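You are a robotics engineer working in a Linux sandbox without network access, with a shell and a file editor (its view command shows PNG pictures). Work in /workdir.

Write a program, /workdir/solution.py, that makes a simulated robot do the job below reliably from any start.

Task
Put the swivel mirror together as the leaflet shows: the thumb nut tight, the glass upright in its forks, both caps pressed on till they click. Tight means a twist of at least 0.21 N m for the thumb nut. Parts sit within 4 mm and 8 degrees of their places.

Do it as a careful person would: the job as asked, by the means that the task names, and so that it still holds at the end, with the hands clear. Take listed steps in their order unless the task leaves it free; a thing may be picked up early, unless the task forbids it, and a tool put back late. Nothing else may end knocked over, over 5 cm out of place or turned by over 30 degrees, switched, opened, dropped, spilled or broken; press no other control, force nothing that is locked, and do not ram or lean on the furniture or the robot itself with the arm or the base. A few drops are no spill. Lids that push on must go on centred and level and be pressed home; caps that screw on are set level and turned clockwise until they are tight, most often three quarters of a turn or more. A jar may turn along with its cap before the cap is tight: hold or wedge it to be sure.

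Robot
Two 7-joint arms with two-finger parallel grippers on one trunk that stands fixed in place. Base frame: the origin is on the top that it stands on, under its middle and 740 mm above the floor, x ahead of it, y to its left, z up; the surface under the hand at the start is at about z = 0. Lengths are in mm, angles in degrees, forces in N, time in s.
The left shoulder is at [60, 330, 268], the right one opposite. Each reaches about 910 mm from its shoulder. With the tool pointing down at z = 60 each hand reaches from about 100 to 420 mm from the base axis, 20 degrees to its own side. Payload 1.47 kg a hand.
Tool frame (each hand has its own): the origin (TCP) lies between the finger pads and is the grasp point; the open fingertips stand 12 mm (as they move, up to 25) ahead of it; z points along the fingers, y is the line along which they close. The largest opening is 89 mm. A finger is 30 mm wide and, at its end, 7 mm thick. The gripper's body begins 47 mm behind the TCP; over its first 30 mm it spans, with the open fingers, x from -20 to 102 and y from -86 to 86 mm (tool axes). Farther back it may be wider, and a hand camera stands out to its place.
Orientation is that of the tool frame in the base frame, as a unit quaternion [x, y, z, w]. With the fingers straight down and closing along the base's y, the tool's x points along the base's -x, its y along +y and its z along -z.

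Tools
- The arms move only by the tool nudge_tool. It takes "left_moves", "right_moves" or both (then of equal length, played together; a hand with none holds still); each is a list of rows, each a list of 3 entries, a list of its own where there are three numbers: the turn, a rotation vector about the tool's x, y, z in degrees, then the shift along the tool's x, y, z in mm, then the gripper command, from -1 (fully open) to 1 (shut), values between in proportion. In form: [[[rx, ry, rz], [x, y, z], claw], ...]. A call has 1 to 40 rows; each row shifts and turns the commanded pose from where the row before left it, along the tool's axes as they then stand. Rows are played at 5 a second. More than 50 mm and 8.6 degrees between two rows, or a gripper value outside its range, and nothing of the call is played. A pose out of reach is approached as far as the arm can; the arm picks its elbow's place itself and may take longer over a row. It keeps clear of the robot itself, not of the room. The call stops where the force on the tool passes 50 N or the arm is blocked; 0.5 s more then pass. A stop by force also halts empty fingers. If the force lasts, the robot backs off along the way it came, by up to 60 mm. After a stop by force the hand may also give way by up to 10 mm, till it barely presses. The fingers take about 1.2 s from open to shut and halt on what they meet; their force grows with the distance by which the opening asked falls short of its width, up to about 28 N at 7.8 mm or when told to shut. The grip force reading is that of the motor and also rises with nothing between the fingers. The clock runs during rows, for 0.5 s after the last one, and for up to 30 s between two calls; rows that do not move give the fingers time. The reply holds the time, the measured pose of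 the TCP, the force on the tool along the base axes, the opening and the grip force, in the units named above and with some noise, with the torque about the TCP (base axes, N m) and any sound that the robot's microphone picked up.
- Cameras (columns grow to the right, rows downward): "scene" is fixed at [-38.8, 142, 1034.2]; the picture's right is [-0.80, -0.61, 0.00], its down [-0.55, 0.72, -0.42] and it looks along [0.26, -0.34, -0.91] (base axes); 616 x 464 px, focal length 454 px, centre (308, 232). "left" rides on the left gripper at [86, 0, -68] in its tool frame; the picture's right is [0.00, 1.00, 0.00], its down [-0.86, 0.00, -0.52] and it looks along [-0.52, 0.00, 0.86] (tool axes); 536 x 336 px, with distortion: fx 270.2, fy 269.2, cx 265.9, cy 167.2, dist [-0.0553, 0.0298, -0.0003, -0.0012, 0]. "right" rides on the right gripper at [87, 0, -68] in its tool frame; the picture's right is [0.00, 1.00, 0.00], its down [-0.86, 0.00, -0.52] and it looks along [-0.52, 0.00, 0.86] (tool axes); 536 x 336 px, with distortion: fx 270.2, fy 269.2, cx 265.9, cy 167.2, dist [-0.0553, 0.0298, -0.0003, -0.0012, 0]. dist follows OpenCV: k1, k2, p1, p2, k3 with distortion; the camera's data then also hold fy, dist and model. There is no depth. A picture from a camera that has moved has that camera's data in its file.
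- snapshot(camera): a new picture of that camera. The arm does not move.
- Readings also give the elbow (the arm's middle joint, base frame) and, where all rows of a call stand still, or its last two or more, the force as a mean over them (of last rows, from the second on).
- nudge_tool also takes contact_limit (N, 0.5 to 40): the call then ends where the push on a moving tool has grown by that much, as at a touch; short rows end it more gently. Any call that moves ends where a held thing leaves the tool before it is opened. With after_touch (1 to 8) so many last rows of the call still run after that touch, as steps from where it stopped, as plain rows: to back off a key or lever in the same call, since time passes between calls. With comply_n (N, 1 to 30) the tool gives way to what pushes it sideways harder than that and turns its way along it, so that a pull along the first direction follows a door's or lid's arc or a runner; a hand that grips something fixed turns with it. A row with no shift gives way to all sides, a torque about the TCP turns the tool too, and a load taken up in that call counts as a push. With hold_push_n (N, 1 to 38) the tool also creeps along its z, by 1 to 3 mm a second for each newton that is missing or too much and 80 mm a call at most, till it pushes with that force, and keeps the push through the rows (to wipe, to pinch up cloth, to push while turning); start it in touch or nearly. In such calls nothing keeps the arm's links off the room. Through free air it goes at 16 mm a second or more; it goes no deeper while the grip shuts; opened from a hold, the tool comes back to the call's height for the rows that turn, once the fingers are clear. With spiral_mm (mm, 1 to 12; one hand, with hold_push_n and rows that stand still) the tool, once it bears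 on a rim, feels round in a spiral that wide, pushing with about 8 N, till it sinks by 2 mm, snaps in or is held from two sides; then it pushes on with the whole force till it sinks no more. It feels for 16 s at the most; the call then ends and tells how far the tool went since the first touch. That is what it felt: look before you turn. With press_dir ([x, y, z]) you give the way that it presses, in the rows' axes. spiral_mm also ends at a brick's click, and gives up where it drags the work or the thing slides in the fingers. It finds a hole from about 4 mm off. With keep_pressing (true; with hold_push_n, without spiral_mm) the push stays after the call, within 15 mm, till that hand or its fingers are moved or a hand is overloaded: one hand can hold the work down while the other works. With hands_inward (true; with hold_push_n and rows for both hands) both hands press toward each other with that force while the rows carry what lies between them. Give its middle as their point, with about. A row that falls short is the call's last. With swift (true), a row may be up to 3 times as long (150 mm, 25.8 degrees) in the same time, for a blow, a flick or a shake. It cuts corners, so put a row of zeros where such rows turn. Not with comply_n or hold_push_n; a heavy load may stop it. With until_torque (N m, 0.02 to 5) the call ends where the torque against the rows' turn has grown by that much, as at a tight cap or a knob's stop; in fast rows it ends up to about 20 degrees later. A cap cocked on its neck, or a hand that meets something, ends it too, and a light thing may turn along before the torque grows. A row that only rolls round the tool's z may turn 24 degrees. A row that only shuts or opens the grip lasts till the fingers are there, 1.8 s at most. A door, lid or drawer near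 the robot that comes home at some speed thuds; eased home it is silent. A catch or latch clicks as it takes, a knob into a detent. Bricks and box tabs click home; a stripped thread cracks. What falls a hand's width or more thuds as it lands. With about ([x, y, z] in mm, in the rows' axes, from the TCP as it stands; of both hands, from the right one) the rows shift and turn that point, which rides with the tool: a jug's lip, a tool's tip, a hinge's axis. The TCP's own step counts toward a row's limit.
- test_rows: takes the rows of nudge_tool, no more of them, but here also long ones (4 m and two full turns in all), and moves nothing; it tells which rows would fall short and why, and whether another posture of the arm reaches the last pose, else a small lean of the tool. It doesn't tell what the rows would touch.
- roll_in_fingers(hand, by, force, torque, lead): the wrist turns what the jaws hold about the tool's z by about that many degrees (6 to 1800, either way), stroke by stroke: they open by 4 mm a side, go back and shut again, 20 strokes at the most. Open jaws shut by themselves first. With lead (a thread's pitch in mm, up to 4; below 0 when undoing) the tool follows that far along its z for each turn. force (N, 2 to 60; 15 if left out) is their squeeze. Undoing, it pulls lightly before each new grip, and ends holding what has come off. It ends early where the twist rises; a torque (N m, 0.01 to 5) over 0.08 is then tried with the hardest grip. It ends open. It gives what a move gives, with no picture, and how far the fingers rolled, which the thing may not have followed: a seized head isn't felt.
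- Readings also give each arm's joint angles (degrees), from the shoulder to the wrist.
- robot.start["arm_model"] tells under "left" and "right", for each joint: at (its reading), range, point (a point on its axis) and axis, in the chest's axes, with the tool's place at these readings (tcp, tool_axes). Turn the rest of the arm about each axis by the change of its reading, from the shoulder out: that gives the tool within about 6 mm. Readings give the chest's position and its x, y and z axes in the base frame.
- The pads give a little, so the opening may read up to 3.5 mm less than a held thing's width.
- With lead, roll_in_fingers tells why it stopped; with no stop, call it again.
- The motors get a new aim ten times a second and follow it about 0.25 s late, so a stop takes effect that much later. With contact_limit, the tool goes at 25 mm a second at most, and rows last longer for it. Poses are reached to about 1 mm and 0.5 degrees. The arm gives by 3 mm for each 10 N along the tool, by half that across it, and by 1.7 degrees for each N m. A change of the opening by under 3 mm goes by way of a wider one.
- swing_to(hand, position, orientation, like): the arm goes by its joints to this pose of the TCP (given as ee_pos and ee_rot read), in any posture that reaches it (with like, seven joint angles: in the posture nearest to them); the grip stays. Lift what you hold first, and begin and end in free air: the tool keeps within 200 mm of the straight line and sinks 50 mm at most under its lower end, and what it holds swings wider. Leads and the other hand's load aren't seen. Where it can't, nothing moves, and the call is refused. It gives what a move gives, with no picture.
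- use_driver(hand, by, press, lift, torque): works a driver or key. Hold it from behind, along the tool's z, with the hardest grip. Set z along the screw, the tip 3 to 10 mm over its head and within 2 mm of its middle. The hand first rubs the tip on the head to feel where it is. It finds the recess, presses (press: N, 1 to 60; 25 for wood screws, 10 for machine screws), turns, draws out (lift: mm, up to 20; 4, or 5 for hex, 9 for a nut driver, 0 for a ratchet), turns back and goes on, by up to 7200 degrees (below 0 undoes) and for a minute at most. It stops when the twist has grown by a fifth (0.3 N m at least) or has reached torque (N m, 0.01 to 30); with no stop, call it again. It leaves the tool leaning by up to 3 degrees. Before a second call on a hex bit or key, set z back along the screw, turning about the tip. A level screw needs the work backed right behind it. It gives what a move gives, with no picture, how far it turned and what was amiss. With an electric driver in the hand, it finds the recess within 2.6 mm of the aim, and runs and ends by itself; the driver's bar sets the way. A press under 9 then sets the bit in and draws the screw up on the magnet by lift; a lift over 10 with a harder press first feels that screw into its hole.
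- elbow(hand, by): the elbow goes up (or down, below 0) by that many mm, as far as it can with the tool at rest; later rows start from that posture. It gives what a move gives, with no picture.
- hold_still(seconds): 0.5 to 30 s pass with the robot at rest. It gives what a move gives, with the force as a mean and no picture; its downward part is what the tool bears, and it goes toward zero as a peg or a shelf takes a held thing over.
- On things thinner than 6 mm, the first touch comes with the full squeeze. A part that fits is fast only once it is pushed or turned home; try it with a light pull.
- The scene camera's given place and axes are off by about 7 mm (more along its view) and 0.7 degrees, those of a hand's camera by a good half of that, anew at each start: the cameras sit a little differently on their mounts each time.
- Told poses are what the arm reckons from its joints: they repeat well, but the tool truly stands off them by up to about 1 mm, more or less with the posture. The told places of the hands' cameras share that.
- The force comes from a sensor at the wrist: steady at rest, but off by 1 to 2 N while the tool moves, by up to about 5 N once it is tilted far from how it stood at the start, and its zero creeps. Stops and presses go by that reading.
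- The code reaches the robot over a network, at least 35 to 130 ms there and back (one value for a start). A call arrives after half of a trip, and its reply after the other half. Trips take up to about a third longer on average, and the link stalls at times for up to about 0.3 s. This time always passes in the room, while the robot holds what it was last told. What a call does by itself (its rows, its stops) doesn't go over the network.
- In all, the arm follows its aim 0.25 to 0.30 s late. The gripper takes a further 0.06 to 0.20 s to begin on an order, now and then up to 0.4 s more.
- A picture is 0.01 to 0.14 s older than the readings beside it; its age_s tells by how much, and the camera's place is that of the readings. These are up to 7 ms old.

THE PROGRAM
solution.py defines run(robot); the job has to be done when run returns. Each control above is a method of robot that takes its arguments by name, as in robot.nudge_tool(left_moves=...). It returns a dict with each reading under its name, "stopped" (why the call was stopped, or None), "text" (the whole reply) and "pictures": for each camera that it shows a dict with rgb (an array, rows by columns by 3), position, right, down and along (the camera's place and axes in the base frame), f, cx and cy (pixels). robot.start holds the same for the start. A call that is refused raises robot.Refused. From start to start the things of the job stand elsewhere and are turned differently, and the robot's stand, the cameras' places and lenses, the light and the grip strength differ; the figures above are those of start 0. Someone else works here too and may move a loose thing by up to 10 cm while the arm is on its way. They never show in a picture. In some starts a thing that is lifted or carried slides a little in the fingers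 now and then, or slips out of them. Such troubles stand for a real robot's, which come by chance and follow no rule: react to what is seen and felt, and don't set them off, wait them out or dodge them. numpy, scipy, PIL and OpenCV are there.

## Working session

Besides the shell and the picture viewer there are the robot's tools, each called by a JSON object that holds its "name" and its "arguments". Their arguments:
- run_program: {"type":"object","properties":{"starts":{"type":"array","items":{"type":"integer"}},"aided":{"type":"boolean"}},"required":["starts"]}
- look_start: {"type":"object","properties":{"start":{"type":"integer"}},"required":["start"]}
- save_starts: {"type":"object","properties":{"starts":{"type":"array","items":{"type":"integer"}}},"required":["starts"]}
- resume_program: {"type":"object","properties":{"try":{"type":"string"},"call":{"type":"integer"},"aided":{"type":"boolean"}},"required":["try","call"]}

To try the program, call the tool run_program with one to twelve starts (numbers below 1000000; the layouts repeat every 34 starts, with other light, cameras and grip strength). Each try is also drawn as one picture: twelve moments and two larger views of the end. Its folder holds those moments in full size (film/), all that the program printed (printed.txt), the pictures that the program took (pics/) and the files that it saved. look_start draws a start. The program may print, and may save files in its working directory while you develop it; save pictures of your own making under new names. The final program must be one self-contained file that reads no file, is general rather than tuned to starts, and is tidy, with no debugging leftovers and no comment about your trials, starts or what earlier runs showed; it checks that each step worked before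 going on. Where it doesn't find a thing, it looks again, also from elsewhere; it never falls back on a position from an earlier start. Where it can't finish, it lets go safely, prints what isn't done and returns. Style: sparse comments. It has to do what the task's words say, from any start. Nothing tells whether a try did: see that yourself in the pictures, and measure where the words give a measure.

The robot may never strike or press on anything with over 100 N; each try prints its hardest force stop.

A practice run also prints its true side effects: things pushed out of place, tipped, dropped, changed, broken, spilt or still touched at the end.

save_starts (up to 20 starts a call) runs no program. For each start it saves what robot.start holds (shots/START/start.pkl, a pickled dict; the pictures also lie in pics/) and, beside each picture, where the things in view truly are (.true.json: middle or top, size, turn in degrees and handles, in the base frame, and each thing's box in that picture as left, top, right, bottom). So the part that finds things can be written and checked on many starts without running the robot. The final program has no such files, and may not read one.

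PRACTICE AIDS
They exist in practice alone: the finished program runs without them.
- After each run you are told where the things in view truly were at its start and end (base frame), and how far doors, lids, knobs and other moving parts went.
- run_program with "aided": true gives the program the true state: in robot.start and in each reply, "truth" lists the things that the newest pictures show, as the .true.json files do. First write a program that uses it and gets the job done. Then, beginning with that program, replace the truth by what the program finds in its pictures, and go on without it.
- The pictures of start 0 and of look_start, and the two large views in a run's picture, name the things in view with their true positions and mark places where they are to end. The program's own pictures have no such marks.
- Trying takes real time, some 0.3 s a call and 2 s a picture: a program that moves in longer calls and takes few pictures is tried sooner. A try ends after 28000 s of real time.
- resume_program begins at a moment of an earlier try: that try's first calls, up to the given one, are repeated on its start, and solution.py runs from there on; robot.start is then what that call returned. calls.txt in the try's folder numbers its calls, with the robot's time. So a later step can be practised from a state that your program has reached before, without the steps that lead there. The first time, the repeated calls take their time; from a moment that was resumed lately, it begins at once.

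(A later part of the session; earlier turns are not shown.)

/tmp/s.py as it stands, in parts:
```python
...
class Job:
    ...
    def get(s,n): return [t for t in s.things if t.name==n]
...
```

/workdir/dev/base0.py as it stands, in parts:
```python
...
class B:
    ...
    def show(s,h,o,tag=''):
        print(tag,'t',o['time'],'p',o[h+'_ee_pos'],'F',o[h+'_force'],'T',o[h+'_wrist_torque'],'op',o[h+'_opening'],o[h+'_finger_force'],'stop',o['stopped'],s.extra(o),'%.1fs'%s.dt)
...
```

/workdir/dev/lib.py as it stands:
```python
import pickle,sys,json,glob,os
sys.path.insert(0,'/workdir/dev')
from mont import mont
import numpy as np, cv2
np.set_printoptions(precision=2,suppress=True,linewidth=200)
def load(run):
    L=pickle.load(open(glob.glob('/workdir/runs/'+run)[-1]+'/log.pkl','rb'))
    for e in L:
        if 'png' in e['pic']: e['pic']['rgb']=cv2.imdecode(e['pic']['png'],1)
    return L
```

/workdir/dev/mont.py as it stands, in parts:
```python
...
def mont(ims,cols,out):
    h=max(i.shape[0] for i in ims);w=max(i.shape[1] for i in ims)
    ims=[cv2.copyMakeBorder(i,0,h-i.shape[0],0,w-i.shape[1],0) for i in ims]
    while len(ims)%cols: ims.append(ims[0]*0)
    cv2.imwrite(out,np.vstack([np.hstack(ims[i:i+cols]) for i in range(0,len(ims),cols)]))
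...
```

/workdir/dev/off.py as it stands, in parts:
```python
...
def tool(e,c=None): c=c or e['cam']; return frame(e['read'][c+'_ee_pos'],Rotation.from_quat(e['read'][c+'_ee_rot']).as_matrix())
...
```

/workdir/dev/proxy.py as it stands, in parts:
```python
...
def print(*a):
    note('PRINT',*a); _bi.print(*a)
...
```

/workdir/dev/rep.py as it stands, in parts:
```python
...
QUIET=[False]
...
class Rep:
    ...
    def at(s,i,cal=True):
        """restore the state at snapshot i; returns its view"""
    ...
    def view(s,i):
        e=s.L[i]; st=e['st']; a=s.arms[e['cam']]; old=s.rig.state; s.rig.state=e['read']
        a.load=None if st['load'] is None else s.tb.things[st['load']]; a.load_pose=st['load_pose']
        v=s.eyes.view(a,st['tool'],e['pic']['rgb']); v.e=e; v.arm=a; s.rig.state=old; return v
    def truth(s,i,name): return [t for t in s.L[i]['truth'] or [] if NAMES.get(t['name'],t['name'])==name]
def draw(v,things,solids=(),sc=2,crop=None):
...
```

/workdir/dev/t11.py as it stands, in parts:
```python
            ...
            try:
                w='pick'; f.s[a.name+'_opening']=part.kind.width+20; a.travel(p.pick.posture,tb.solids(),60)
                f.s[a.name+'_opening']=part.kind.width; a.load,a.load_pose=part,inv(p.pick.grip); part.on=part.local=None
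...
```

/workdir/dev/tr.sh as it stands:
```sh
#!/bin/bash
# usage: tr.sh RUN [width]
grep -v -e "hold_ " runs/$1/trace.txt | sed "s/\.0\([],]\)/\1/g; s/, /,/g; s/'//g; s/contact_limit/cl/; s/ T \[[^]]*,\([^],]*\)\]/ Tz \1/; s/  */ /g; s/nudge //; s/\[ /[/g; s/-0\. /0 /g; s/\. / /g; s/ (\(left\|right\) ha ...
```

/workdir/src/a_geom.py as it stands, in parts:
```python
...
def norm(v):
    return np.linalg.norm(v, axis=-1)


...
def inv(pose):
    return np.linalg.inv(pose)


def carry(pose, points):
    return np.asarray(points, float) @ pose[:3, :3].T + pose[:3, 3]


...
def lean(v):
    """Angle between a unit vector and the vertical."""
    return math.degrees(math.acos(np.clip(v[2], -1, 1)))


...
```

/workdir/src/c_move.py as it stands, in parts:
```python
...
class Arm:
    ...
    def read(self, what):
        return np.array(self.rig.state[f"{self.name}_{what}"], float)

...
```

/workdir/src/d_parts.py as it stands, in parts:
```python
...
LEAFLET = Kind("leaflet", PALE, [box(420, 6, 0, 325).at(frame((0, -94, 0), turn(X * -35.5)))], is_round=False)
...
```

View /workdir/view/m.png

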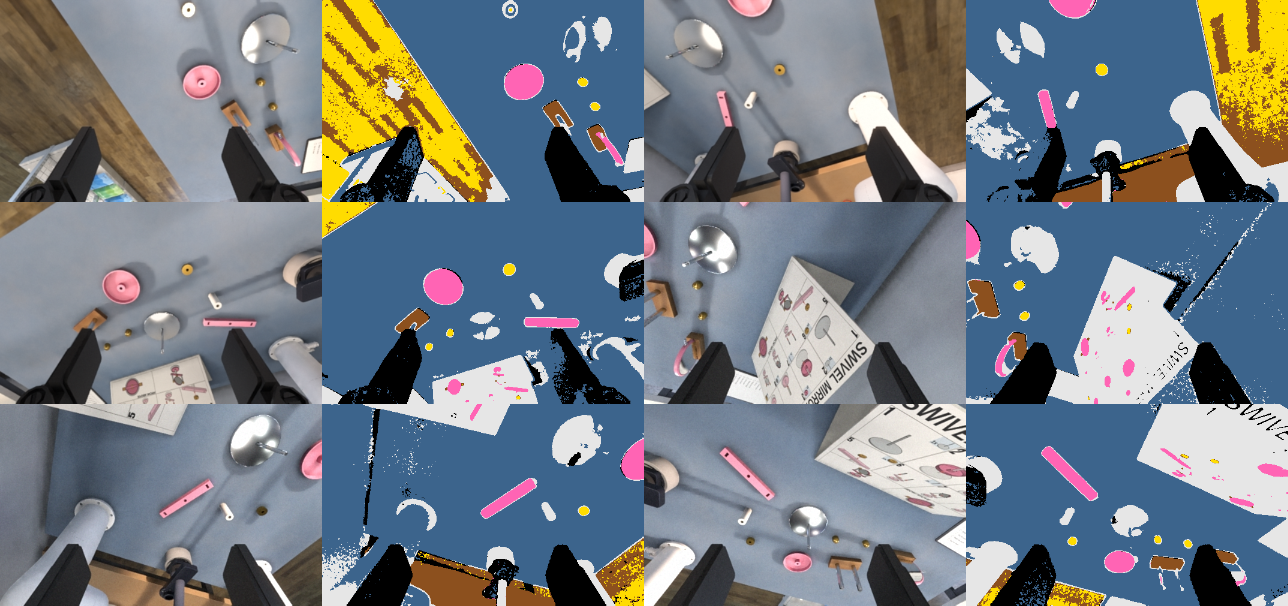

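```bash
cd /workdir; python3 - <<'E'
import re,glob,collections,numpy as np
D=collections.defaultdict(list)
for d in sorted(glob.glob('runs/015_*')):
    L=open(d+'/trace.txt').read().split('\n'); tag=''
    for i,l in enumerate(L):
        if 'SNAP' in l: tag=l
        m=re.match(r'\s+fit (.*?) q ([\d.]+) .* bare ([\d.]+)',l)
        if m:
            q,b=float(m[2]),float(m[3]); ctx=tag.split('/')[-2]
            D[m[1],ctx].append((q,b))
            if (q<0.5 or b>0.3) and not(m[1]=='foot' and q>.55) and not (q>.5 and m[1] in('post','glass','cap')): print(d[-3:],tag.split()[2],ctx,m[1],q,b,L[i+1][:60] if 'PRINT' in L[i+1] else '')
for k,v in sorted(D.items()): v=np.array(v); print(k,len(v),'q',np.percentile(v[:,0],[0,10,50]).round(2),'bare',np.percentile(v[:,1],[50,90,100]).round(2))
E
```

```text
103 88 peer foot 0.47 0.03 
103 89 measure_seat post 0.49 0.07 
103 90 measure_seat post 0.42 0.07 
104 10 reach_for dish 0.49 0.45 PRINT the dish is not where it was
104 62 measure_seat foot 0.47 0.0 
105 10 reach_for dish 0.53 0.42 PRINT the dish is not where it was
105 53 confirm post 0.37 0.0 PRINT the post doesn't show in its place
105 62 measure_seat foot 0.45 0.0 
105 63 confirm foot 0.4 0.0 
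106 78 measure_seat foot 0.44 0.38 
106 80 glass_tilt glass 0.42 0.0 
111 54 reach_for cap 0.0 1.0 PRINT the cap is not where it was
113 50 confirm glass 0.35 0.02 PRINT the glass doesn't show in its place
('cap', 'confirm') 10 q [0.85 0.88 0.94] bare [0.   0.24 0.47]
('cap', 'peer') 1 q [0.64 0.64 0.64] bare [0. 0. 0.]
('cap', 'reach_for') 31 q [0.   0.75 0.93] bare [0. 0. 1.]
('cross bar', 'confirm') 10 q [0.94 0.95 0.97] bare [0. 0. 0.]
('cross bar', 'measure_seat') 14 q [0.58 0.65 0.89] bare [0.   0.   0.01]
('cross bar', 'peer') 7 q [0.84 0.86 0.88] bare [0. 0. 0.]
('cross bar', 'reach_for') 20 q [0.95 1.   1.  ] bare [0. 0. 0.]
('dish', 'confirm') 10 q [0.94 0.94 0.98] bare [0. 0. 0.]
('dish', 'peer') 8 q [0.95 0.98 1.  ] bare [0. 0. 0.]
('dish', 'reach_for') 28 q [0.49 1.   1.  ] bare [0.   0.   0.45]
('foot', 'confirm') 75 q [0.4  0.76 0.89] bare [0.   0.03 0.47]
('foot', 'glass_tilt') 20 q [0.81 0.84 0.86] bare [0.   0.02 0.02]
('foot', 'measure_seat') 81 q [0.44 0.62 0.85] bare [0.   0.59 0.63]
('foot', 'peer') 37 q [0.47 0.8  0.86] bare [0.01 0.05 0.1 ]
('foot', 'reach_for') 14 q [0.87 0.91 0.93] bare [0. 0. 0.]
('glass', 'confirm') 7 q [0.35 0.58 0.82] bare [0.   0.01 0.02]
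('glass', 'glass_tilt') 40 q [0.42 0.77 0.86] bare [0.   0.02 0.02]
('glass holder', 'reach_for') 14 q [0.86 0.87 0.9 ] bare [0. 0. 0.]
('post', 'confirm') 14 q [0.37 0.59 0.76] bare [0.   0.1  0.29]
('post', 'measure_seat') 12 q [0.42 0.5  0.7 ] bare [0.08 0.33 0.38]
('post holder', 'reach_for') 28 q [0.68 0.72 0.78] bare [0.   0.19 0.25]
('sleeve', 'confirm') 10 q [0.95 1.   1.  ] bare [0. 0. 0.]
('sleeve', 'reach_for') 20 q [0.98 0.99 1.  ] bare [0.   0.01 0.06]
('thumb nut', 'confirm') 14 q [0.93 0.93 0.96] bare [0. 0. 0.]
('thumb nut', 'peer') 2 q [0.82 0.82 0.83] bare [0. 0. 0.]
('thumb nut', 'reach_for') 30 q [0.85 0.87 0.95] bare [0. 0. 0.]
```

```bash
cd /workdir; cat > dev/show.py <<'E'
# show.py cols scale RUN:idx,idx ...  (model outlines as believed at the NEXT snapshot if idx<0)
from rep import *
QUIET[0]=True
ims=[]
for a in sys.argv[3:]:
    run,ix=a.split(':'); r=Rep('*'+run)
    for i in eval(ix+','):
        if i<0: i=-i; r.at(i+1); v=r.view(i)
        else: v=r.at(i)
        im=draw(v,[t for t in r.tb.things if t.pose is not None and t.kind is not LEAFLET],sc=float(sys.argv[2])); cv2.putText(im,f'{run} {i} '+v.e['tag'][-22:],(5,14),0,.45,(0,0,255),1); ims.append(im)
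mont(ims,int(sys.argv[1]),'view/m.png')
E
OMP_NUM_THREADS=1 python3 dev/show.py 3 1 015_start106:70,78 015_start103:88,89,90 015_start105:53,62 015_start104:62 015_start113:50; dev/tr.sh 015_start103 200 | sed -n '/PLAN cap/,$p' | grep -E "SNAP|PRINT|PLAN|lowered|goal|DONE" | cut -c1-100 | head -70
```

```text
PLAN cap right 4.69 tilt 0.00 seat [538.68 -76.97 202.6 ]
#341 SNAP 62 right fit/pick/reach_for/look
#344 SNAP 63 right fit/pick/reach_for/look
#348 SNAP 64 right fit/pick/note_grip/look
#353 SNAP 65 right fit/deliver/measure_seat/look
PRINT the foot is not where it was
#356 SNAP 66 right locate/seek/peer/look
#359 SNAP 67 right locate/seek/peer/look
#363 SNAP 68 right fit/deliver/measure_seat/look
 goal [400.37 -127.43 202.53]
 lowered [0.73 -0.45 8.79]
 lowered [-0.22 0.86 -0.01]
#378 SNAP 69 right fit/deliver/confirm/look
DONE fit the cap
PLAN cap right 18.55 tilt 55.00 seat [450 70 0.]
#383 SNAP 70 right fit/pick/reach_for/look
#386 SNAP 71 right fit/pick/reach_for/look
#390 SNAP 72 right fit/pick/note_grip/look
#397 SNAP 73 right fit/deliver/measure_seat/look
 goal [450 70 0.]
 lowered [0.57 0.4 0.14]
PLAN cap right 4.34 tilt 0.00 seat [539.66 -77.3 202.97]
#407 SNAP 74 right fit/pick/reach_for/look
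#410 SNAP 75 right fit/pick/reach_for/look
#414 SNAP 76 right fit/pick/note_grip/look
#419 SNAP 77 right fit/deliver/measure_seat/look
PRINT the foot is not where it was
#422 SNAP 78 right locate/seek/peer/look
#425 SNAP 79 right locate/seek/peer/look
#428 SNAP 80 right fit/deliver/measure_seat/look
PRINT the foot is not where it was
#431 SNAP 81 right locate/seek/peer/look
#434 SNAP 82 right locate/seek/peer/look
#437 SNAP 83 right fit/deliver/measure_seat/look
PRINT the foot is not where it was
#440 SNAP 84 right locate/seek/peer/look
#443 SNAP 85 right locate/seek/peer/look
#446 SNAP 86 right fit/deliver/measure_seat/look
PRINT the foot is not where it was
#449 SNAP 87 right locate/seek/peer/look
#452 SNAP 88 right locate/seek/peer/look
#455 SNAP 89 right fit/deliver/measure_seat/look
 goal [532.17 -62.03 202.98]
 lowered [-0.38 -0.1 8.17]
 lowered [1.42 -0.1 7.97]
 lowered [1.02 0.6 7.97]
 lowered [0.32 0.7 7.87]
 lowered [-0.97 -0.6 7.97]
 lowered [0.12 -1.2 7.87]
 lowered [1.12 -0.7 7.87]
 lowered [2.52 -0.4 7.87]
 lowered [1.72 1.4 8.07]
 lowered [2.06 1.68 8.07]
 lowered [-0.24 2.37 7.37]
 lowered [-0.84 1.77 7.27]
 lowered [-1.32 0.71 8.07]
 lowered [-0.94 -0.53 8.17]
 lowered [-1.24 -2.13 8.07]
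 lowered [0.92 -1.8 7.97]
 lowered [1 -1.25 8.07]
PRINT the cap didnt click
#561 SNAP 90 right fit/deliver/measure_seat/look
 goal [532.1 -62.94 202.53]
 lowered [0.29 0.3 8.33]
 lowered [0.29 0.2 8.33]
 lowered [0.69 0.8 8.53]
 lowered [-0.16 2.09 8.53]
 lowered [-0.9 0.85 8.53]
 lowered [-0.68 -0.72 8.53]
 lowered [0.34 -0.29 8.43]
```

View /workdir/view/m.png

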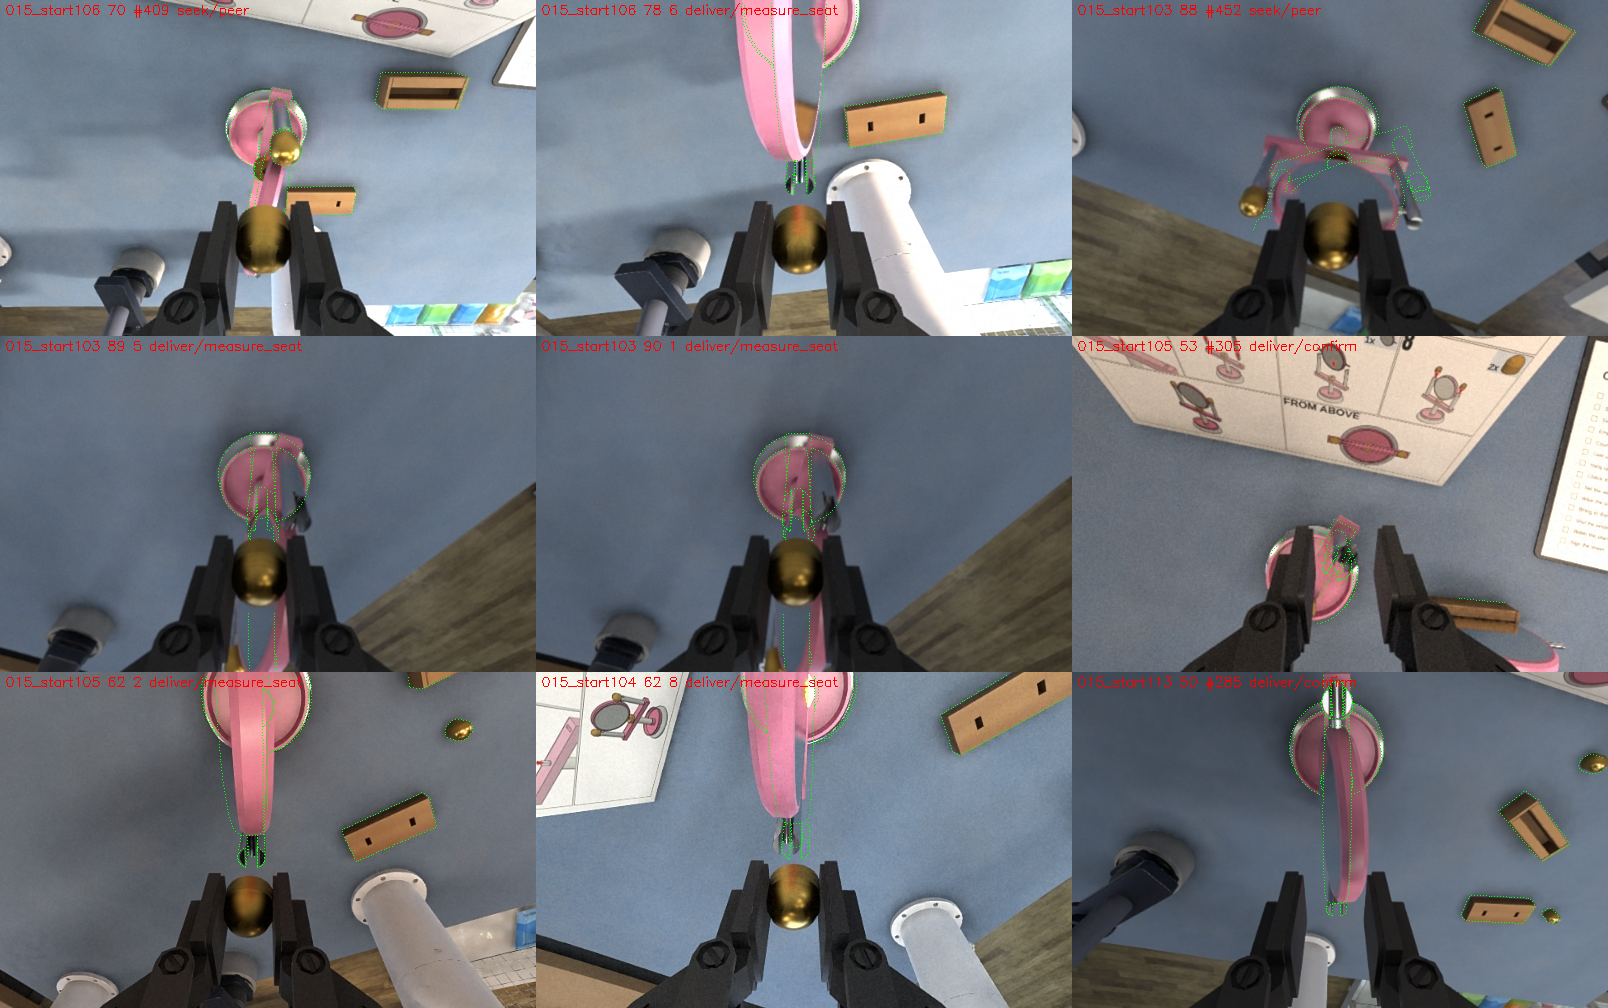

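```bash
cd /workdir; for s in 104 105 106 113; do echo "== $s"; grep -E "glass tilt" runs/015_start$s/trace.txt | tr '\n' ' '; echo; done; dev/tr.sh 015_start113 150 | sed -n '/DONE fit the cap/,$p' | sed -n '/straighten/,$p' | head -42; cat > /tmp/a.py <<'E'
import sys; sys.path.insert(0,'dev')
from rep import *
for s in (104,105,106,113):
    r=Rep('015_start%d'%s)
    print(s,[(i,t['size'][1:],) for i in range(45,len(r.L)) for t in r.truth(i,'glass') if t['centre'][2]>150 and ('confirm' in r.L[i]['tag'] or 'tilt' in r.L[i]['tag'])])
print(r.truth(len(r.L)-1,'glass'))
E
OMP_NUM_THREADS=1 python3 /tmp/a.py
```

```text
== 104
  glass tilt 2.95 
== 105
  glass tilt 7.57   glass tilt 0.09 
== 106
  glass tilt 9.69   glass tilt 7.67   glass tilt 6.18   glass tilt 6.11   glass tilt 6.89   glass tilt 7.07   glass tilt 6.78   glass tilt 7.54   glass tilt 2.21 
== 113
  glass tilt 9.15   glass tilt 9.30   glass tilt 9.41   glass tilt 9.42   glass tilt 9.45   glass tilt 9.44   glass tilt 9.49   glass tilt 1.32 
#353 562/1439 r straighten/open_to/stay [336,-1.6,301.3] F [-0.4,0,-0.2] Tz 0.01 op 70.00 
#355 SNAP 64 right persist/straighten/glass_tilt/look
 fit glass q 0.58 at [326.63 3.88 135.37] 59.15 moved [-0.15 0.09 0.03] [0.09 0.14 0 ] bare 0.02
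 fit foot q 0.87 at [336 -2.6 -0.16] 66.09 moved [0.27 -1.05 -0.16] [0 0 -0.37] bare 0.02
 fit glass q 0.80 at [327.9 2.18 134.58] 58.78 moved [0.96 -0.71 -0.2 ] [-0.53 -0.87 0 ] bare 0.02
 glass tilt 9.15
#356 567/1444 r persist/straighten/line {cl: 4} [336.3,-2.9,250.1] F [-0.1,0.4,0] Tz 0 op 70.00 
#357 568/1446 r straighten/open_to/stay [336.2,-2.9,250.1] F [-0.1,0.4,-0.2] Tz 0 op 64.10 
#358 569/1447 r straighten/open_to/stay [336.2,-2.9,250] F [-0.1,0.5,-0.2] Tz 0 op 58.00 
#359 570/1448 r straighten/open_to/stay [336.3,-2.9,250] F [-0.2,0.4,-0.2] Tz 0.01 op 52.00 
#360 571/1450 r straighten/open_to/stay [336.3,-2.9,250] F [-0.3,0.5,-0.2] Tz 0 op 46.10 
#361 572/1452 r straighten/open_to/stay [336.3,-2.9,250] F [-0.2,0.6,-0.2] Tz 0 op 40.00 
#362 573/1453 r straighten/open_to/stay [336.2,-2.9,250] F [-0.4,0.5,0] Tz 0 op 34.00 
#363 574/1457 r straighten/open_to/stay [336.3,-2.9,249.9] F [-0.5,0.6,-0.2] Tz 0 op 28.10 
#364 576/1461 r straighten/open_to/stay [336.3,-2.9,249.9] F [-0.5,0.5,-0.4] Tz 0.01 op 22.30 
#365 578/1465 r straighten/open_to/stay [336.3,-2.9,249.9] F [-0.6,0.6,-0.3] Tz 0.01 op 16.40 
#366 579/1470 r straighten/open_to/stay [336.2,-2.9,249.9] F [-0.9,0.7,-0.3] Tz 0 op 14.00 
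#367 580/1474 r back_out/open_to/stay [336.3,-2.9,249.9] F [-0.7,0.4,-0.1] Tz 0.01 op 70.00 
#368 582/1476 r back_out/rise/line [336.3,-3,301.3] F [-0.4,0.3,-0.4] Tz 0 op 70.00 
#371 SNAP 65 right persist/straighten/glass_tilt/look
 fit glass q 0.80 at [327.83 2.22 134.59] 58.78 moved [-0.96 0.58 0.17] [0.56 0.92 0 ] bare 0.02
 fit foot q 0.87 at [335.78 -2.57 -0.22] 66.05 moved [-0.22 0.04 -0.22] [0 0 -0.04] bare 0.02
 fit glass q 0.79 at [327.68 2.25 134.52] 58.74 moved [0.07 -0.01 -0.01] [0.04 0.06 0 ] bare 0.02
 glass tilt 9.30
#372 592/1489 r persist/straighten/line {cl: 4} [336.2,-2.8,249.5] F [-0.2,0.5,0.1] Tz 0.01 op 70.00 
#373 593/1491 r straighten/open_to/stay [336.2,-2.9,249.4] F [-0.1,0.6,0.1] Tz 0 op 63.50 
#374 594/1492 r straighten/open_to/stay [336.2,-2.9,249.4] F [-0.1,0.6,0.1] Tz 0 op 57.60 
#375 595/1493 r straighten/open_to/stay [336.2,-2.8,249.3] F [-0.2,0.4,-0.1] Tz 0 op 51.70 
#376 596/1494 r straighten/open_to/stay [336.2,-2.9,249.3] F [-0.2,0.4,-0.1] Tz 0 op 45.50 
#377 597/1496 r straighten/open_to/stay [336.2,-2.8,249.3] F [-0.3,0.4,0.1] Tz 0 op 39.60 
#378 598/1498 r straighten/open_to/stay [336.2,-2.8,249.3] F [-0.1,0.3,0.1] Tz 0.01 op 33.70 
#379 600/1501 r straighten/open_to/stay [336.2,-2.8,249.3] F [-0.1,0.3,0.1] Tz 0 op 28.10 
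#380 601/1505 r straighten/open_to/stay [336.2,-2.8,249.3] F [0,0.3,0] Tz 0 op 21.60 
#381 603/1509 r straighten/open_to/stay [336.2,-2.8,249.3] F [-0.1,0.4,0] Tz 0 op 16.40 
#382 604/1513 r straighten/open_to/stay [336.1,-2.8,249.3] F [-0.2,0.6,0] Tz 0.01 op 14.00 
#383 605/1516 r back_out/open_to/stay [336.2,-2.8,249.2] F [-0.2,0.3,0] Tz 0 op 70.40 
#384 607/1517 r back_out/rise/line [335.8,-3.4,302.2] F [-0.4,0.6,-0.1] Tz -0.01 op 70.40 
#387 SNAP 66 right persist/straighten/glass_tilt/look
 fit glass q 0.77 at [327.44 2.4 134.56] 58.74 moved [-0.25 0.15 0.05] [0.14 0.24 0 ] bare 0.02
 fit foot q 0.84 at [335.8 -2.74 -0.24] 66.05 moved [0.02 -0.17 -0.24] [0 0 0.] bare 0.02
 fit glass q 0.77 at [327.68 2.09 134.51] 58.74 moved [0.23 -0.13 -0.04] [-0.09 -0.14 0 ] bare 0.02
 glass tilt 9.41
104 [(53, [14.0, 120.0]), (58, [14.0, 120.0]), (63, [14.0, 120.0]), (64, [14.0, 120.0])]
105 [(58, [14.0, 120.0]), (63, [14.0, 120.0]), (68, [14.0, 120.0]), (69, [14.0, 120.0]), (70, [14.0, 120.0])]
106 [(53, [14.0, 120.0]), (58, [14.0, 120.0]), (79, [14.0, 120.0]), (80, [14.0, 120.0]), (81, [14.0, 120.0]), (82, [14.0, 120.0]), (83, [14.0, 120.0]), (84, [14.0, 120.0]), (85, [14.0, 120.0]), (86, [14.0, 120.0]), (87, [14.0, 120.0]), (88, [14.0, 120.0])]
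113 [(50, [14.0, 120.0]), (58, [14.0, 120.0]), (63, [14.0, 120.0]), (64, [14.0, 120.0]), (65, [14.0, 120.0]), (66, [14.0, 120.0]), (67, [14.0, 120.0]), (68, [14.0, 120.0]), (69, [14.0, 120.0]), (70, [14.0, 120.0]), (71, [14.0, 120.0])]
[{'name': 'round mirror', 'centre': [336.0, -2.0, 194.0], 'size': [166.0, 14.0, 120.0], 'yaw': 59.0, 'tilt': 1, 'foot_top_z': [134.0, 254.0]}]
```

```bash
cd /workdir; cat > /tmp/a.py <<'E'
import sys; sys.path.insert(0,'dev')
from rep import *
for s in (103,104,105,106,108,111,113):
    r=Rep('015_start%d'%s)
    print(s,[(i,t.get('tilt',0),int(r.L[i]['read']['time'])) for i in range(45,len(r.L)) for t in r.truth(i,'glass') if t['centre'][2]>150 and ('deliver' in r.L[i]['tag'] or 'tilt' in r.L[i]['tag'])])
E
OMP_NUM_THREADS=1 python3 /tmp/a.py; dev/tr.sh 015_start113 150 | tail -32 | grep -v " fit ";  dev/tr.sh 015_start106 150 | grep -E "straighten/line|back_out|glass tilt|op 1[34]|PRINT" | tail -22
```

```text
103 [(60, 1, 490), (61, 2, 505), (65, 2, 527), (68, 2, 539), (69, 8, 556), (73, 8, 587), (77, 8, 617), (80, 8, 628), (83, 8, 639), (86, 8, 650), (89, 8, 661), (90, 9, 773), (91, 10, 884)]
104 [(52, 1, 455), (53, 1, 469), (57, 1, 494), (58, 3, 518), (62, 3, 544), (63, 3, 555), (64, 3, 560)]
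105 [(57, 0, 545), (58, 3, 560), (62, 3, 592), (63, 5, 603), (67, 5, 625), (68, 8, 637), (69, 8, 641), (70, 0, 666)]
106 [(52, 1, 561), (53, 0, 575), (57, 0, 594), (58, 9, 606), (62, 9, 641), (66, 9, 669), (69, 9, 682), (72, 9, 695), (75, 9, 708), (78, 9, 721), (79, 10, 732), (80, 10, 737), (81, 8, 762), (82, 6, 786), (83, 6, 812), (84, 7, 836), (85, 7, 861), (86, 7, 887), (87, 8, 910), (88, 2, 934)]
108 [(48, 1, 467), (49, 0, 481), (53, 0, 502), (56, 0, 513), (59, 0, 524), (62, 0, 534), (65, 0, 545), (68, 0, 555), (69, 0, 560)]
111 [(52, 1, 455), (53, 1, 469), (60, 1, 518), (61, 2, 529), (65, 2, 554), (68, 2, 565), (71, 2, 576), (74, 2, 587), (77, 2, 598), (80, 2, 609), (81, 2, 616)]
113 [(49, 1, 458), (50, 9, 473), (54, 9, 493), (57, 9, 515), (58, 9, 527), (62, 9, 548), (63, 9, 559), (64, 9, 563), (65, 10, 588), (66, 10, 613), (67, 10, 640), (68, 10, 663), (69, 10, 689), (70, 10, 716), (71, 1, 741)]
#449 706/1636 r back_out/open_to/stay [336.4,-2.6,250.4] F [0,0.4,-0.1] Tz 0 op 69.70 
#450 708/1638 r back_out/rise/line [335.9,-3.2,301.2] F [0,0.4,-0.6] Tz 0 op 69.70 
PRINT the glass doesnt stay upright
#452 714/1645 swing r travel/follow/swing dq 3 q [47,-10,2,116,1,74,-9] [335.9,-3.2,301.1] F [-0.1,0.6,-0.4] Tz 0 op 69.70 
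#453 715/1646 r straighten/open_to/stay [335.9,-3.2,301.1] F [-0.1,0.5,-0.5] Tz 0 op 69.70 
#455 SNAP 70 right persist/straighten/glass_tilt/look
 glass tilt 9.49
#456 720/1652 r persist/straighten/line {cl: 4} [335.8,-2.5,248.7] F [0.1,0.5,0] Tz 0.01 op 69.70 
#457 720/1653 r straighten/open_to/stay [335.7,-2.6,249.4] F [-0.3,0.6,-0.4] Tz 0.01 op 63.50 
#458 722/1654 r straighten/open_to/stay [335.7,-2.6,249.3] F [-0.2,0.3,-0.4] Tz 0 op 58.30 
#459 723/1655 r straighten/open_to/stay [335.7,-2.6,249.3] F [0,0.4,-0.3] Tz 0 op 51.70 
#460 724/1657 r straighten/open_to/stay [335.7,-2.6,249.3] F [-0.1,0.4,-0.3] Tz 0.01 op 46.40 
#461 725/1659 r straighten/open_to/stay [335.7,-2.6,249.2] F [-0.1,0.4,-0.3] Tz 0.01 op 40.00 
#462 726/1660 r straighten/open_to/stay [335.7,-2.5,249.2] F [0,0.3,-0.2] Tz 0 op 34.00 
#463 728/1663 r straighten/open_to/stay [335.7,-2.5,249.2] F [0,0.3,-0.3] Tz 0 op 28.10 
#464 729/1666 r straighten/open_to/stay [335.7,-2.5,249.2] F [0,0.2,-0.4] Tz 0.01 op 21.60 
#465 731/1669 r straighten/open_to/stay [335.7,-2.5,249.1] F [-0.1,0.4,-0.4] Tz 0 op 16.00 
#466 732/1672 r straighten/open_to/stay [335.7,-2.5,249.1] F [0,0.3,-0.4] Tz 0.01 op 14.00 
#467 733/1675 r back_out/open_to/stay [335.7,-2.5,249.1] F [-0.3,0.2,-0.4] Tz 0.01 op 70.00 
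#468 735/1677 r back_out/rise/line [335.8,-2.6,301.2] F [0,0.7,-0.5] Tz 0 op 70.00 
#471 SNAP 71 right persist/straighten/glass_tilt/look
 glass tilt 1.32
DONE set the glass upright
#472 743/1688 swing r travel/follow/swing dq 0 q [46,-10,3,105,1,84,-9] [335.7,-2.6,362.2] F [-0.4,0.8,0] Tz 0 op 70.00 
PRINT The mirror is put together.
real 1687.59
#517 840/1823 r persist/straighten/line {cl: 4} [317.7,-274.9,250] F [-0.5,0.2,0.1] Tz 0.04 op 69.50 stops so far: 1,the hardest at 50 N
#527 851/1839 r straighten/open_to/stay [317.7,-274.9,249.6] F [-0.4,0.1,0] Tz 0.03 op 13.90 stops so far: 1,the hardest at 50 N
#528 853/1842 r back_out/open_to/stay [317.7,-274.8,249.6] F [-0.5,0.4,0.1] Tz 0.03 op 70.40 stops so far: 1,the hardest at 50 N
#529 854/1844 r back_out/rise/line [317.4,-275.1,303] F [-0.8,0.3,0] Tz 0.03 op 70.40 stops so far: 1,the hardest at 50 N
 glass tilt 7.07
#533 864/1857 r persist/straighten/line {cl: 4} [317.6,-275,249.3] F [-0.9,0.3,0.2] Tz 0.03 op 70.40 stops so far: 1,the hardest at 50 N
#543 876/1874 r straighten/open_to/stay [317.5,-275,249] F [-0.8,0,0.3] Tz 0.04 op 13.90 stops so far: 1,the hardest at 50 N
#544 877/1877 r back_out/open_to/stay [317.5,-274.9,248.9] F [-0.9,0.3,0.4] Tz 0.03 op 69.50 stops so far: 1,the hardest at 50 N
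#545 879/1879 r back_out/rise/line [317.3,-275.2,303.7] F [-0.4,0.4,0.3] Tz 0.04 op 69.50 stops so far: 1,the hardest at 50 N
PRINT the glass doesnt stay upright
 glass tilt 6.78
#551 890/1893 r persist/straighten/line {cl: 4} [317.7,-275.7,250.2] F [-0.5,0.2,0] Tz 0.03 op 69.50 stops so far: 1,the hardest at 50 N
#561 901/1906 r straighten/open_to/stay [317.5,-275.3,251] F [-0.4,0.1,0] Tz 0.03 op 13.90 stops so far: 1,the hardest at 50 N
#562 903/1909 r back_out/open_to/stay [317.5,-275.3,250.9] F [0,0.4,0.2] Tz 0.03 op 70.40 stops so far: 1,the hardest at 50 N
#563 904/1910 r back_out/rise/line [317.5,-275,301.6] F [-0.5,0.1,0.2] Tz 0.03 op 70.40 stops so far: 1,the hardest at 50 N
 glass tilt 7.54
#567 914/1920 r persist/straighten/line {cl: 4} [317.6,-275,250.3] F [-0.2,0.1,0.2] Tz 0.03 op 70.40 stops so far: 1,the hardest at 50 N
#577 924/1935 r straighten/open_to/stay [317.5,-275,249.9] F [-0.6,0.2,0.7] Tz 0.03 op 13.90 stops so far: 1,the hardest at 50 N
#578 926/1938 r back_out/open_to/stay [317.8,-275.5,250.3] F [-0.8,0.1,0.3] Tz 0.02 op 70.00 stops so far: 1,the hardest at 50 N
#579 928/1941 r back_out/rise/line [317.5,-275.3,300.2] F [-0.6,0.5,-0.1] Tz 0.02 op 70.00 stops so far: 1,the hardest at 50 N
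 glass tilt 2.21
PRINT The mirror is put together.
```

```bash
cd /workdir; dev/tr.sh 015_start110 190 | sed -n '/PLAN thumb/,$p' | grep -vE "swing .*dq [0-9] .*[0-9] $|make way|ease/line.*[0-9] $|gauge.*\(1,0,0" | head -90
```

```text
PLAN thumb nut left 2.86 tilt 0.00 seat [191.27 -97.48 119.65]
#117 194/609 l reach_for/open_to/stay [190.9,-97.3,184.5] F [-0.5,-0.3,0.1] Tz -0.03 op 48.40 
#121 SNAP 25 left fit/pick/reach_for/look
 fit thumb nut q 0.96 at [416.46 304.6 -0.3 ] -172.89 moved [-0.21 -0.54 -0.3 ] [0 0 0.] bare 0.00
#122 203/625 l pick/reach_for/line {cl: 5} [416.5,304.5,52.6] F [-0.7,0.5,0.1] Tz 0 op 48.40 
#124 SNAP 26 left fit/pick/reach_for/look
 fit thumb nut q 0.96 at [416.4 304.63 -0.64] -172.89 moved [-0.07 0.02 -0.64] [0 0 0.] bare 0.00
#125 206/632 l pick/reach_for/line {cl: 5} [416.5,304.6,27.6] F [-0.5,0.3,0.1] Tz 0.01 op 48.40 
#126 208/635 l grip/open_to/stay [416.4,304.6,27.6] F [-0.4,0.3,0.3] Tz 0.01 op 29.50 
#128 SNAP 27 left fit/pick/note_grip/look
 gauge thumb nut (1.5,0,4,0,1.5,0) q 0.96 shift [0.57 -0.59] -0.10
#129 211/642 l back_out/rise/line [416,304.3,85.9] F [-0.4,0.4,0.3] Tz 0 op 0.00 STOP row 7: the held thing left the tool
PRINT the thumb nut slipped out of the left hand
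#130 213/646 l back_out/open_to/stay [416.1,304.3,86] F [-0.4,0.2,0.4] Tz 0 op 48.40 
#131 214/647 l back_out/rise/line [416.3,304.2,88.1] F [-0.6,0.4,0.2] Tz 0 op 48.40 
#134 SNAP 28 left locate/seek/peer/look
found thumb nut 0.94 [416.71 302.09 0 ] 151.78
#137 SNAP 29 left locate/seek/peer/look
found thumb nut 0.99 [415.14 303.46 0 ] 77.97
 fit thumb nut q 0.84 at [415.59 303.42 -0.31] 77.97 moved [0.45 -0.04 -0.31] [0 0 0.] bare 0.00
PLAN thumb nut left 2.91 tilt 0.00 seat [191.27 -97.48 119.65]
#138 222/665 l reach_for/open_to/stay [374.7,231,333.1] F [-0.5,0.3,-0.5] Tz 0 op 48.40 
#141 SNAP 30 left fit/pick/reach_for/look
 fit thumb nut q 0.96 at [415.28 303.21 -0.29] 77.97 moved [-0.31 -0.21 -0.29] [0 0 0.] bare 0.00
#142 229/677 l pick/reach_for/line {cl: 5} [415.5,303.3,52.5] F [-0.4,0.2,0.3] Tz 0 op 48.40 
#144 SNAP 31 left fit/pick/reach_for/look
 fit thumb nut q 0.95 at [415.35 303.12 -0.16] 77.97 moved [0.07 -0.09 -0.16] [0 0 0.] bare 0.00
#145 232/683 l pick/reach_for/line {cl: 5} [415.3,303.8,28] F [-0.2,0.3,-0.1] Tz 0 op 48.40 
#146 233/686 l grip/open_to/stay [415.8,303.6,27.7] F [-0.1,0.4,-0.1] Tz 0 op 28.80 
#148 SNAP 32 left fit/pick/note_grip/look
 gauge thumb nut (1.5,0,4,0,1.5,0) q 0.98 shift [0.34 -0.33] 0.04
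#149 236/697 l back_out/rise/line [414.9,303.6,88] F [-0.3,-0.1,-0.8] Tz 0 op 28.80 
#151 240/708 swing l travel/follow/swing dq 24 q [49,-1,24,126,1,55,-8] [192.2,-97.3,181.9] F [-0.1,0.3,-0.5] Tz 0 op 27.60 
#153 SNAP 33 left fit/deliver/measure_seat/look
 gauge thumb nut (1.5,0,4,0,1.5,0) q 0.43 shift [-2.22 0.48] 3.71
 seat seen 0.98
 fit foot q 0.88 at [191.59 -97.88 -0.29] -174.46 moved [0.31 -0.39 -0.29] [0 0 -0.11] bare 0.00
 goal [191.59 -97.88 119.71]
#154 244/721 l deliver/start_nut/wind_back [191.9,-97.6,181.3] F [-0.4,0.4,-0.6] Tz 0 op 27.60 
#158 248/732 l peck/ease/line {cl: 6} [192,-94.2,157.6] F [-0.2,0.7,0.3] Tz 0 op 27.60 STOP row 1: touch
PRINT the thumb nut touched something above its place
#159 250/736 l back_out/rise/line [192.2,-93.7,181.2] F [-0.4,0,-0.6] Tz 0 op 27.60 
#162 SNAP 34 left fit/deliver/measure_seat/look
 gauge thumb nut (1.5,0,4,0,1.5,0) q 0.43 shift [-2.46 5.18] 4.54
 seat seen 0.98
 fit foot q 0.91 at [191.51 -97.76 -0.44] -174.51 moved [-0.08 0.12 -0.44] [0 0 -0.06] bare 0.00
 goal [191.51 -97.76 119.56]
#163 258/758 l deliver/start_nut/wind_back [192.1,-101.9,181.9] F [-0.5,0.4,-1.1] Tz 0.01 op 27.60 
#168 263/774 l lower/rise/line {cl: 3} [192.6,-88,157.2] F [-0.6,0.7,0.3] Tz 0.01 op 27.60 STOP row 4: touch
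 lowered [1.1 0.1 5.11]
#169 264/777 l peck/rise/line [192.7,-88.2,161.7] F [-0.4,0.5,-0.4] Tz 0.01 op 27.60 
#174 269/791 l lower/rise/line {cl: 3} [190.8,-87.7,156.9] F [-0.2,0.5,-0.1] Tz 0.01 op 27.60 STOP row 4: touch
 lowered [-0.44 0.13 4.89]
#175 270/793 l peck/rise/line [190.4,-87.4,161.8] F [-0.3,0,-0.7] Tz 0.01 op 27.60 
#180 274/805 l lower/rise/line {cl: 3} [191.1,-89.1,157] F [-0.4,0.1,0.1] Tz 0.02 op 27.60 STOP row 4: touch
 lowered [-0.21 -1.27 4.99]
#181 276/808 l peck/rise/line [190.8,-88.9,162.2] F [-0.5,0.1,-0.9] Tz 0.01 op 27.60 
#186 280/820 l lower/rise/line {cl: 3} [191.3,-88.8,157.1] F [-0.5,0.1,-0.1] Tz 0.01 op 27.60 STOP row 3: touch
 lowered [-0.2 -0.79 5.04]
#187 281/823 l peck/rise/line [191.3,-88.7,162.5] F [-0.6,0.1,-0.9] Tz 0.01 op 27.60 
#192 286/836 l lower/rise/line {cl: 3} [191.9,-87.8,157.1] F [-0.6,0.5,0.3] Tz 0.01 op 27.60 STOP row 5: touch
 lowered [0.4 0.21 5.04]
#193 287/839 l peck/rise/line [191.9,-88.1,162.3] F [-0.4,0.2,-0.6] Tz 0.01 op 27.60 
#198 292/852 l lower/rise/line {cl: 3} [192.1,-87.6,156.9] F [-0.3,0.5,-0.1] Tz 0 op 27.60 STOP row 4: touch
 lowered [0.91 0.27 4.88]
#199 293/854 l peck/rise/line [191.9,-87,161.6] F [0,0.1,-0.7] Tz 0 op 27.60 
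#204 298/866 l lower/rise/line {cl: 3} [191.5,-87.6,157] F [-0.1,0.4,0] Tz 0.01 op 27.60 STOP row 4: touch
 lowered [-0.22 0.27 4.98]
#205 299/869 l peck/rise/line [191.3,-87.5,161.6] F [-0.3,0.1,-0.7] Tz 0 op 27.60 
#210 304/884 l lower/rise/line {cl: 3} [189.1,-88.2,157] F [-0.3,0.5,0.3] Tz 0.01 op 27.60 STOP row 4: touch
 lowered [-2.26 -0.33 4.98]
#211 305/887 l peck/rise/line [188.7,-87.5,161.9] F [0,0.3,-0.6] Tz 0 op 27.60 
#216 310/900 l lower/rise/line {cl: 3} [189.9,-88.4,156.9] F [-0.3,-0.1,0.1] Tz 0.01 op 27.60 STOP row 4: touch
 lowered [-1.43 -0.39 4.84]
#217 311/903 l peck/rise/line [189.7,-88.2,162.4] F [-0.5,0.3,-0.7] Tz 0.01 op 27.60 
#222 316/913 l lower/rise/line {cl: 3} [190.9,-90.1,157] F [-0.4,0.2,0] Tz 0.01 op 27.60 STOP row 4: touch
 lowered [-0.45 -2.23 4.98]
#223 317/915 l peck/rise/line [190.7,-89.7,162.3] F [0,0.5,-0.2] Tz 0 op 27.60 
#228 322/924 l lower/rise/line {cl: 3} [191.6,-89.9,157.2] F [-0.4,0.4,0.1] Tz 0.01 op 27.60 STOP row 4: touch
 lowered [0.1 -1.8 5.11]
#229 323/926 l peck/rise/line [191.5,-89.7,162.2] F [-0.4,0.4,-0.4] Tz 0.01 op 27.60 
#234 327/935 l lower/rise/line {cl: 3} [193,-88.7,157.2] F [-0.2,0.5,0.4] Tz 0.01 op 27.60 STOP row 3: touch
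 lowered [1.64 -0.83 5.18]
#235 328/937 l peck/rise/line [193,-88.4,161.8] F [-0.1,0.1,-0.4] Tz 0.01 op 27.60 
#240 333/947 l lower/rise/line {cl: 3} [192.9,-88.3,157.2] F [0,-0.2,0.2] Tz 0.01 op 27.60 STOP row 4: touch
 lowered [1.7 -0.42 5.18]
#241 334/949 l peck/rise/line [193.7,-88.8,161.8] F [-0.5,0.4,-0.4] Tz 0.02 op 27.60 
#246 339/960 l lower/rise/line {cl: 3} [193,-88,157.2] F [-0.3,1.1,0.6] Tz 0.01 op 27.60 STOP row 4: touch
 lowered [1.28 -0.04 5.15]
#247 340/963 l peck/rise/line [192.9,-87.7,162] F [-0.3,0.2,-0.4] Tz 0.02 op 27.60 
```

```bash
cd /workdir; cat > /tmp/a.py <<'E'
import sys; sys.path.insert(0,'dev')
from rep import *
ims=[]
for d in sorted(glob.glob('runs/01[45]_*')):
    r=Rep(d[5:]); ref=None
    for i,e in enumerate(r.L):
        if not e or 'st' not in e or e['st']['load'] is None: continue
        part=r.tb.things[e['st']['load']]; tool=e['st']['tool']; T=sorted(r.truth(i,part.name),key=lambda t:norm(t['centre']-tool[:3,3]))
        if not T: continue
        p=carry(inv(tool),T[0]['centre']); op=e['read'][e['cam']+'_opening']
        if 'note_grip' in e['tag']: ref=p; op0=op; last=p; continue
        if norm(p-last)>1.9 or T[0].get('tilt',0)>3 and 'peer' not in e['tag']: 
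            print(d[5:8],d[-3:],i,part.name,(p-ref).round(1),'tilt',T[0].get('tilt',0),'tool lean %.0f'%lean(-tool[:3,2]),op0,op,e['tag'][-12:])
            if norm(p-last)>1.9: im=e['pic']['rgb'][100:336,150:386,::-1].copy(); cv2.putText(im,f'{d[5:8]} {d[-3:]} {i}',(3,12),0,.4,(0,0,255)); ims.append(im)
        last=p
mont(ims,6,'view/m.png')
E
OMP_NUM_THREADS=1 python3 /tmp/a.py; for s in 110 105 112 114; do echo == $s; dev/tr.sh 015_start$s 170 | grep -E -B1 "left the tool|held up|touched some"; done
```

```text
== 110
 gauge thumb nut (1.5,0,4,0,1.5,0) q 0.96 shift [0.57 -0.59] -0.10
#129 211/642 l back_out/rise/line [416,304.3,85.9] F [-0.4,0.4,0.3] Tz 0 op 0.00 STOP row 7: the held thing left the tool
--
#158 248/732 l peck/ease/line {cl: 6} [192,-94.2,157.6] F [-0.2,0.7,0.3] Tz 0 op 27.60 STOP row 1: touch
PRINT the thumb nut touched something above its place
--
#292 407/1098 l back_out/rise/line [191.5,-86.8,191.7] F [-0.2,-0.1,-0.5] Tz 0 op 27.20 
#293 411/1104 swing l travel/follow/swing dq 71 q [72,3,2,118,-6,66,-26] [202.4,-95.9,196.9] F [0.6,0.3,0.4] Tz 0.01 op 0.00 STOP stopped: the held thing left the tool
== 105
PRINT the thumb nut slipped out of the right hand
#157 271/759 swing r travel/follow/swing dq 33 q [12,-16,0,142,0,55,32] [420.2,-252.8,181.5] F [0.4,0.3,0.2] Tz 0.01 op 0.00 STOP stopped: the held thing left the tool
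PRINT the right arm was held up on its way: stopped: the held thing left the tool; the commanded pose is now the measured one
== 112
 gauge dish (1.5,0,4,0,1.5,0) q 1.00 shift [0.01 0.01] 0.06
#39 54/164 l back_out/rise/line [302.6,-53.5,93.9] F [-0.7,0.1,-0.1] Tz 0.08 op 0.00 STOP row 6: the held thing left the tool
== 114
#6 13/24 swing l make_way/follow/swing dq 4 q [-12,-28,3,124,-4,81,-2] [398,401.9,350.5] F [-10.6,-38.5,-0.6] Tz -3.75 op 88.80 
PRINT the left arm was held up on its way: None
--
#191 279/855 r peck/ease/line {cl: 6} [304.8,-274.3,160.5] F [-0.6,-0.2,0.9] Tz -0.01 op 27.60 STOP row 1: touch
PRINT the thumb nut touched something above its placeTraceback (most recent call last):
  File "/tmp/a.py", line 12, in <module>
    if norm(p-last)>1.9 or T[0].get('tilt',0)>3 and 'peer' not in e['tag']:
              ^^^^
NameError: name 'last' is not defined. Did you mean: 'list'?
```

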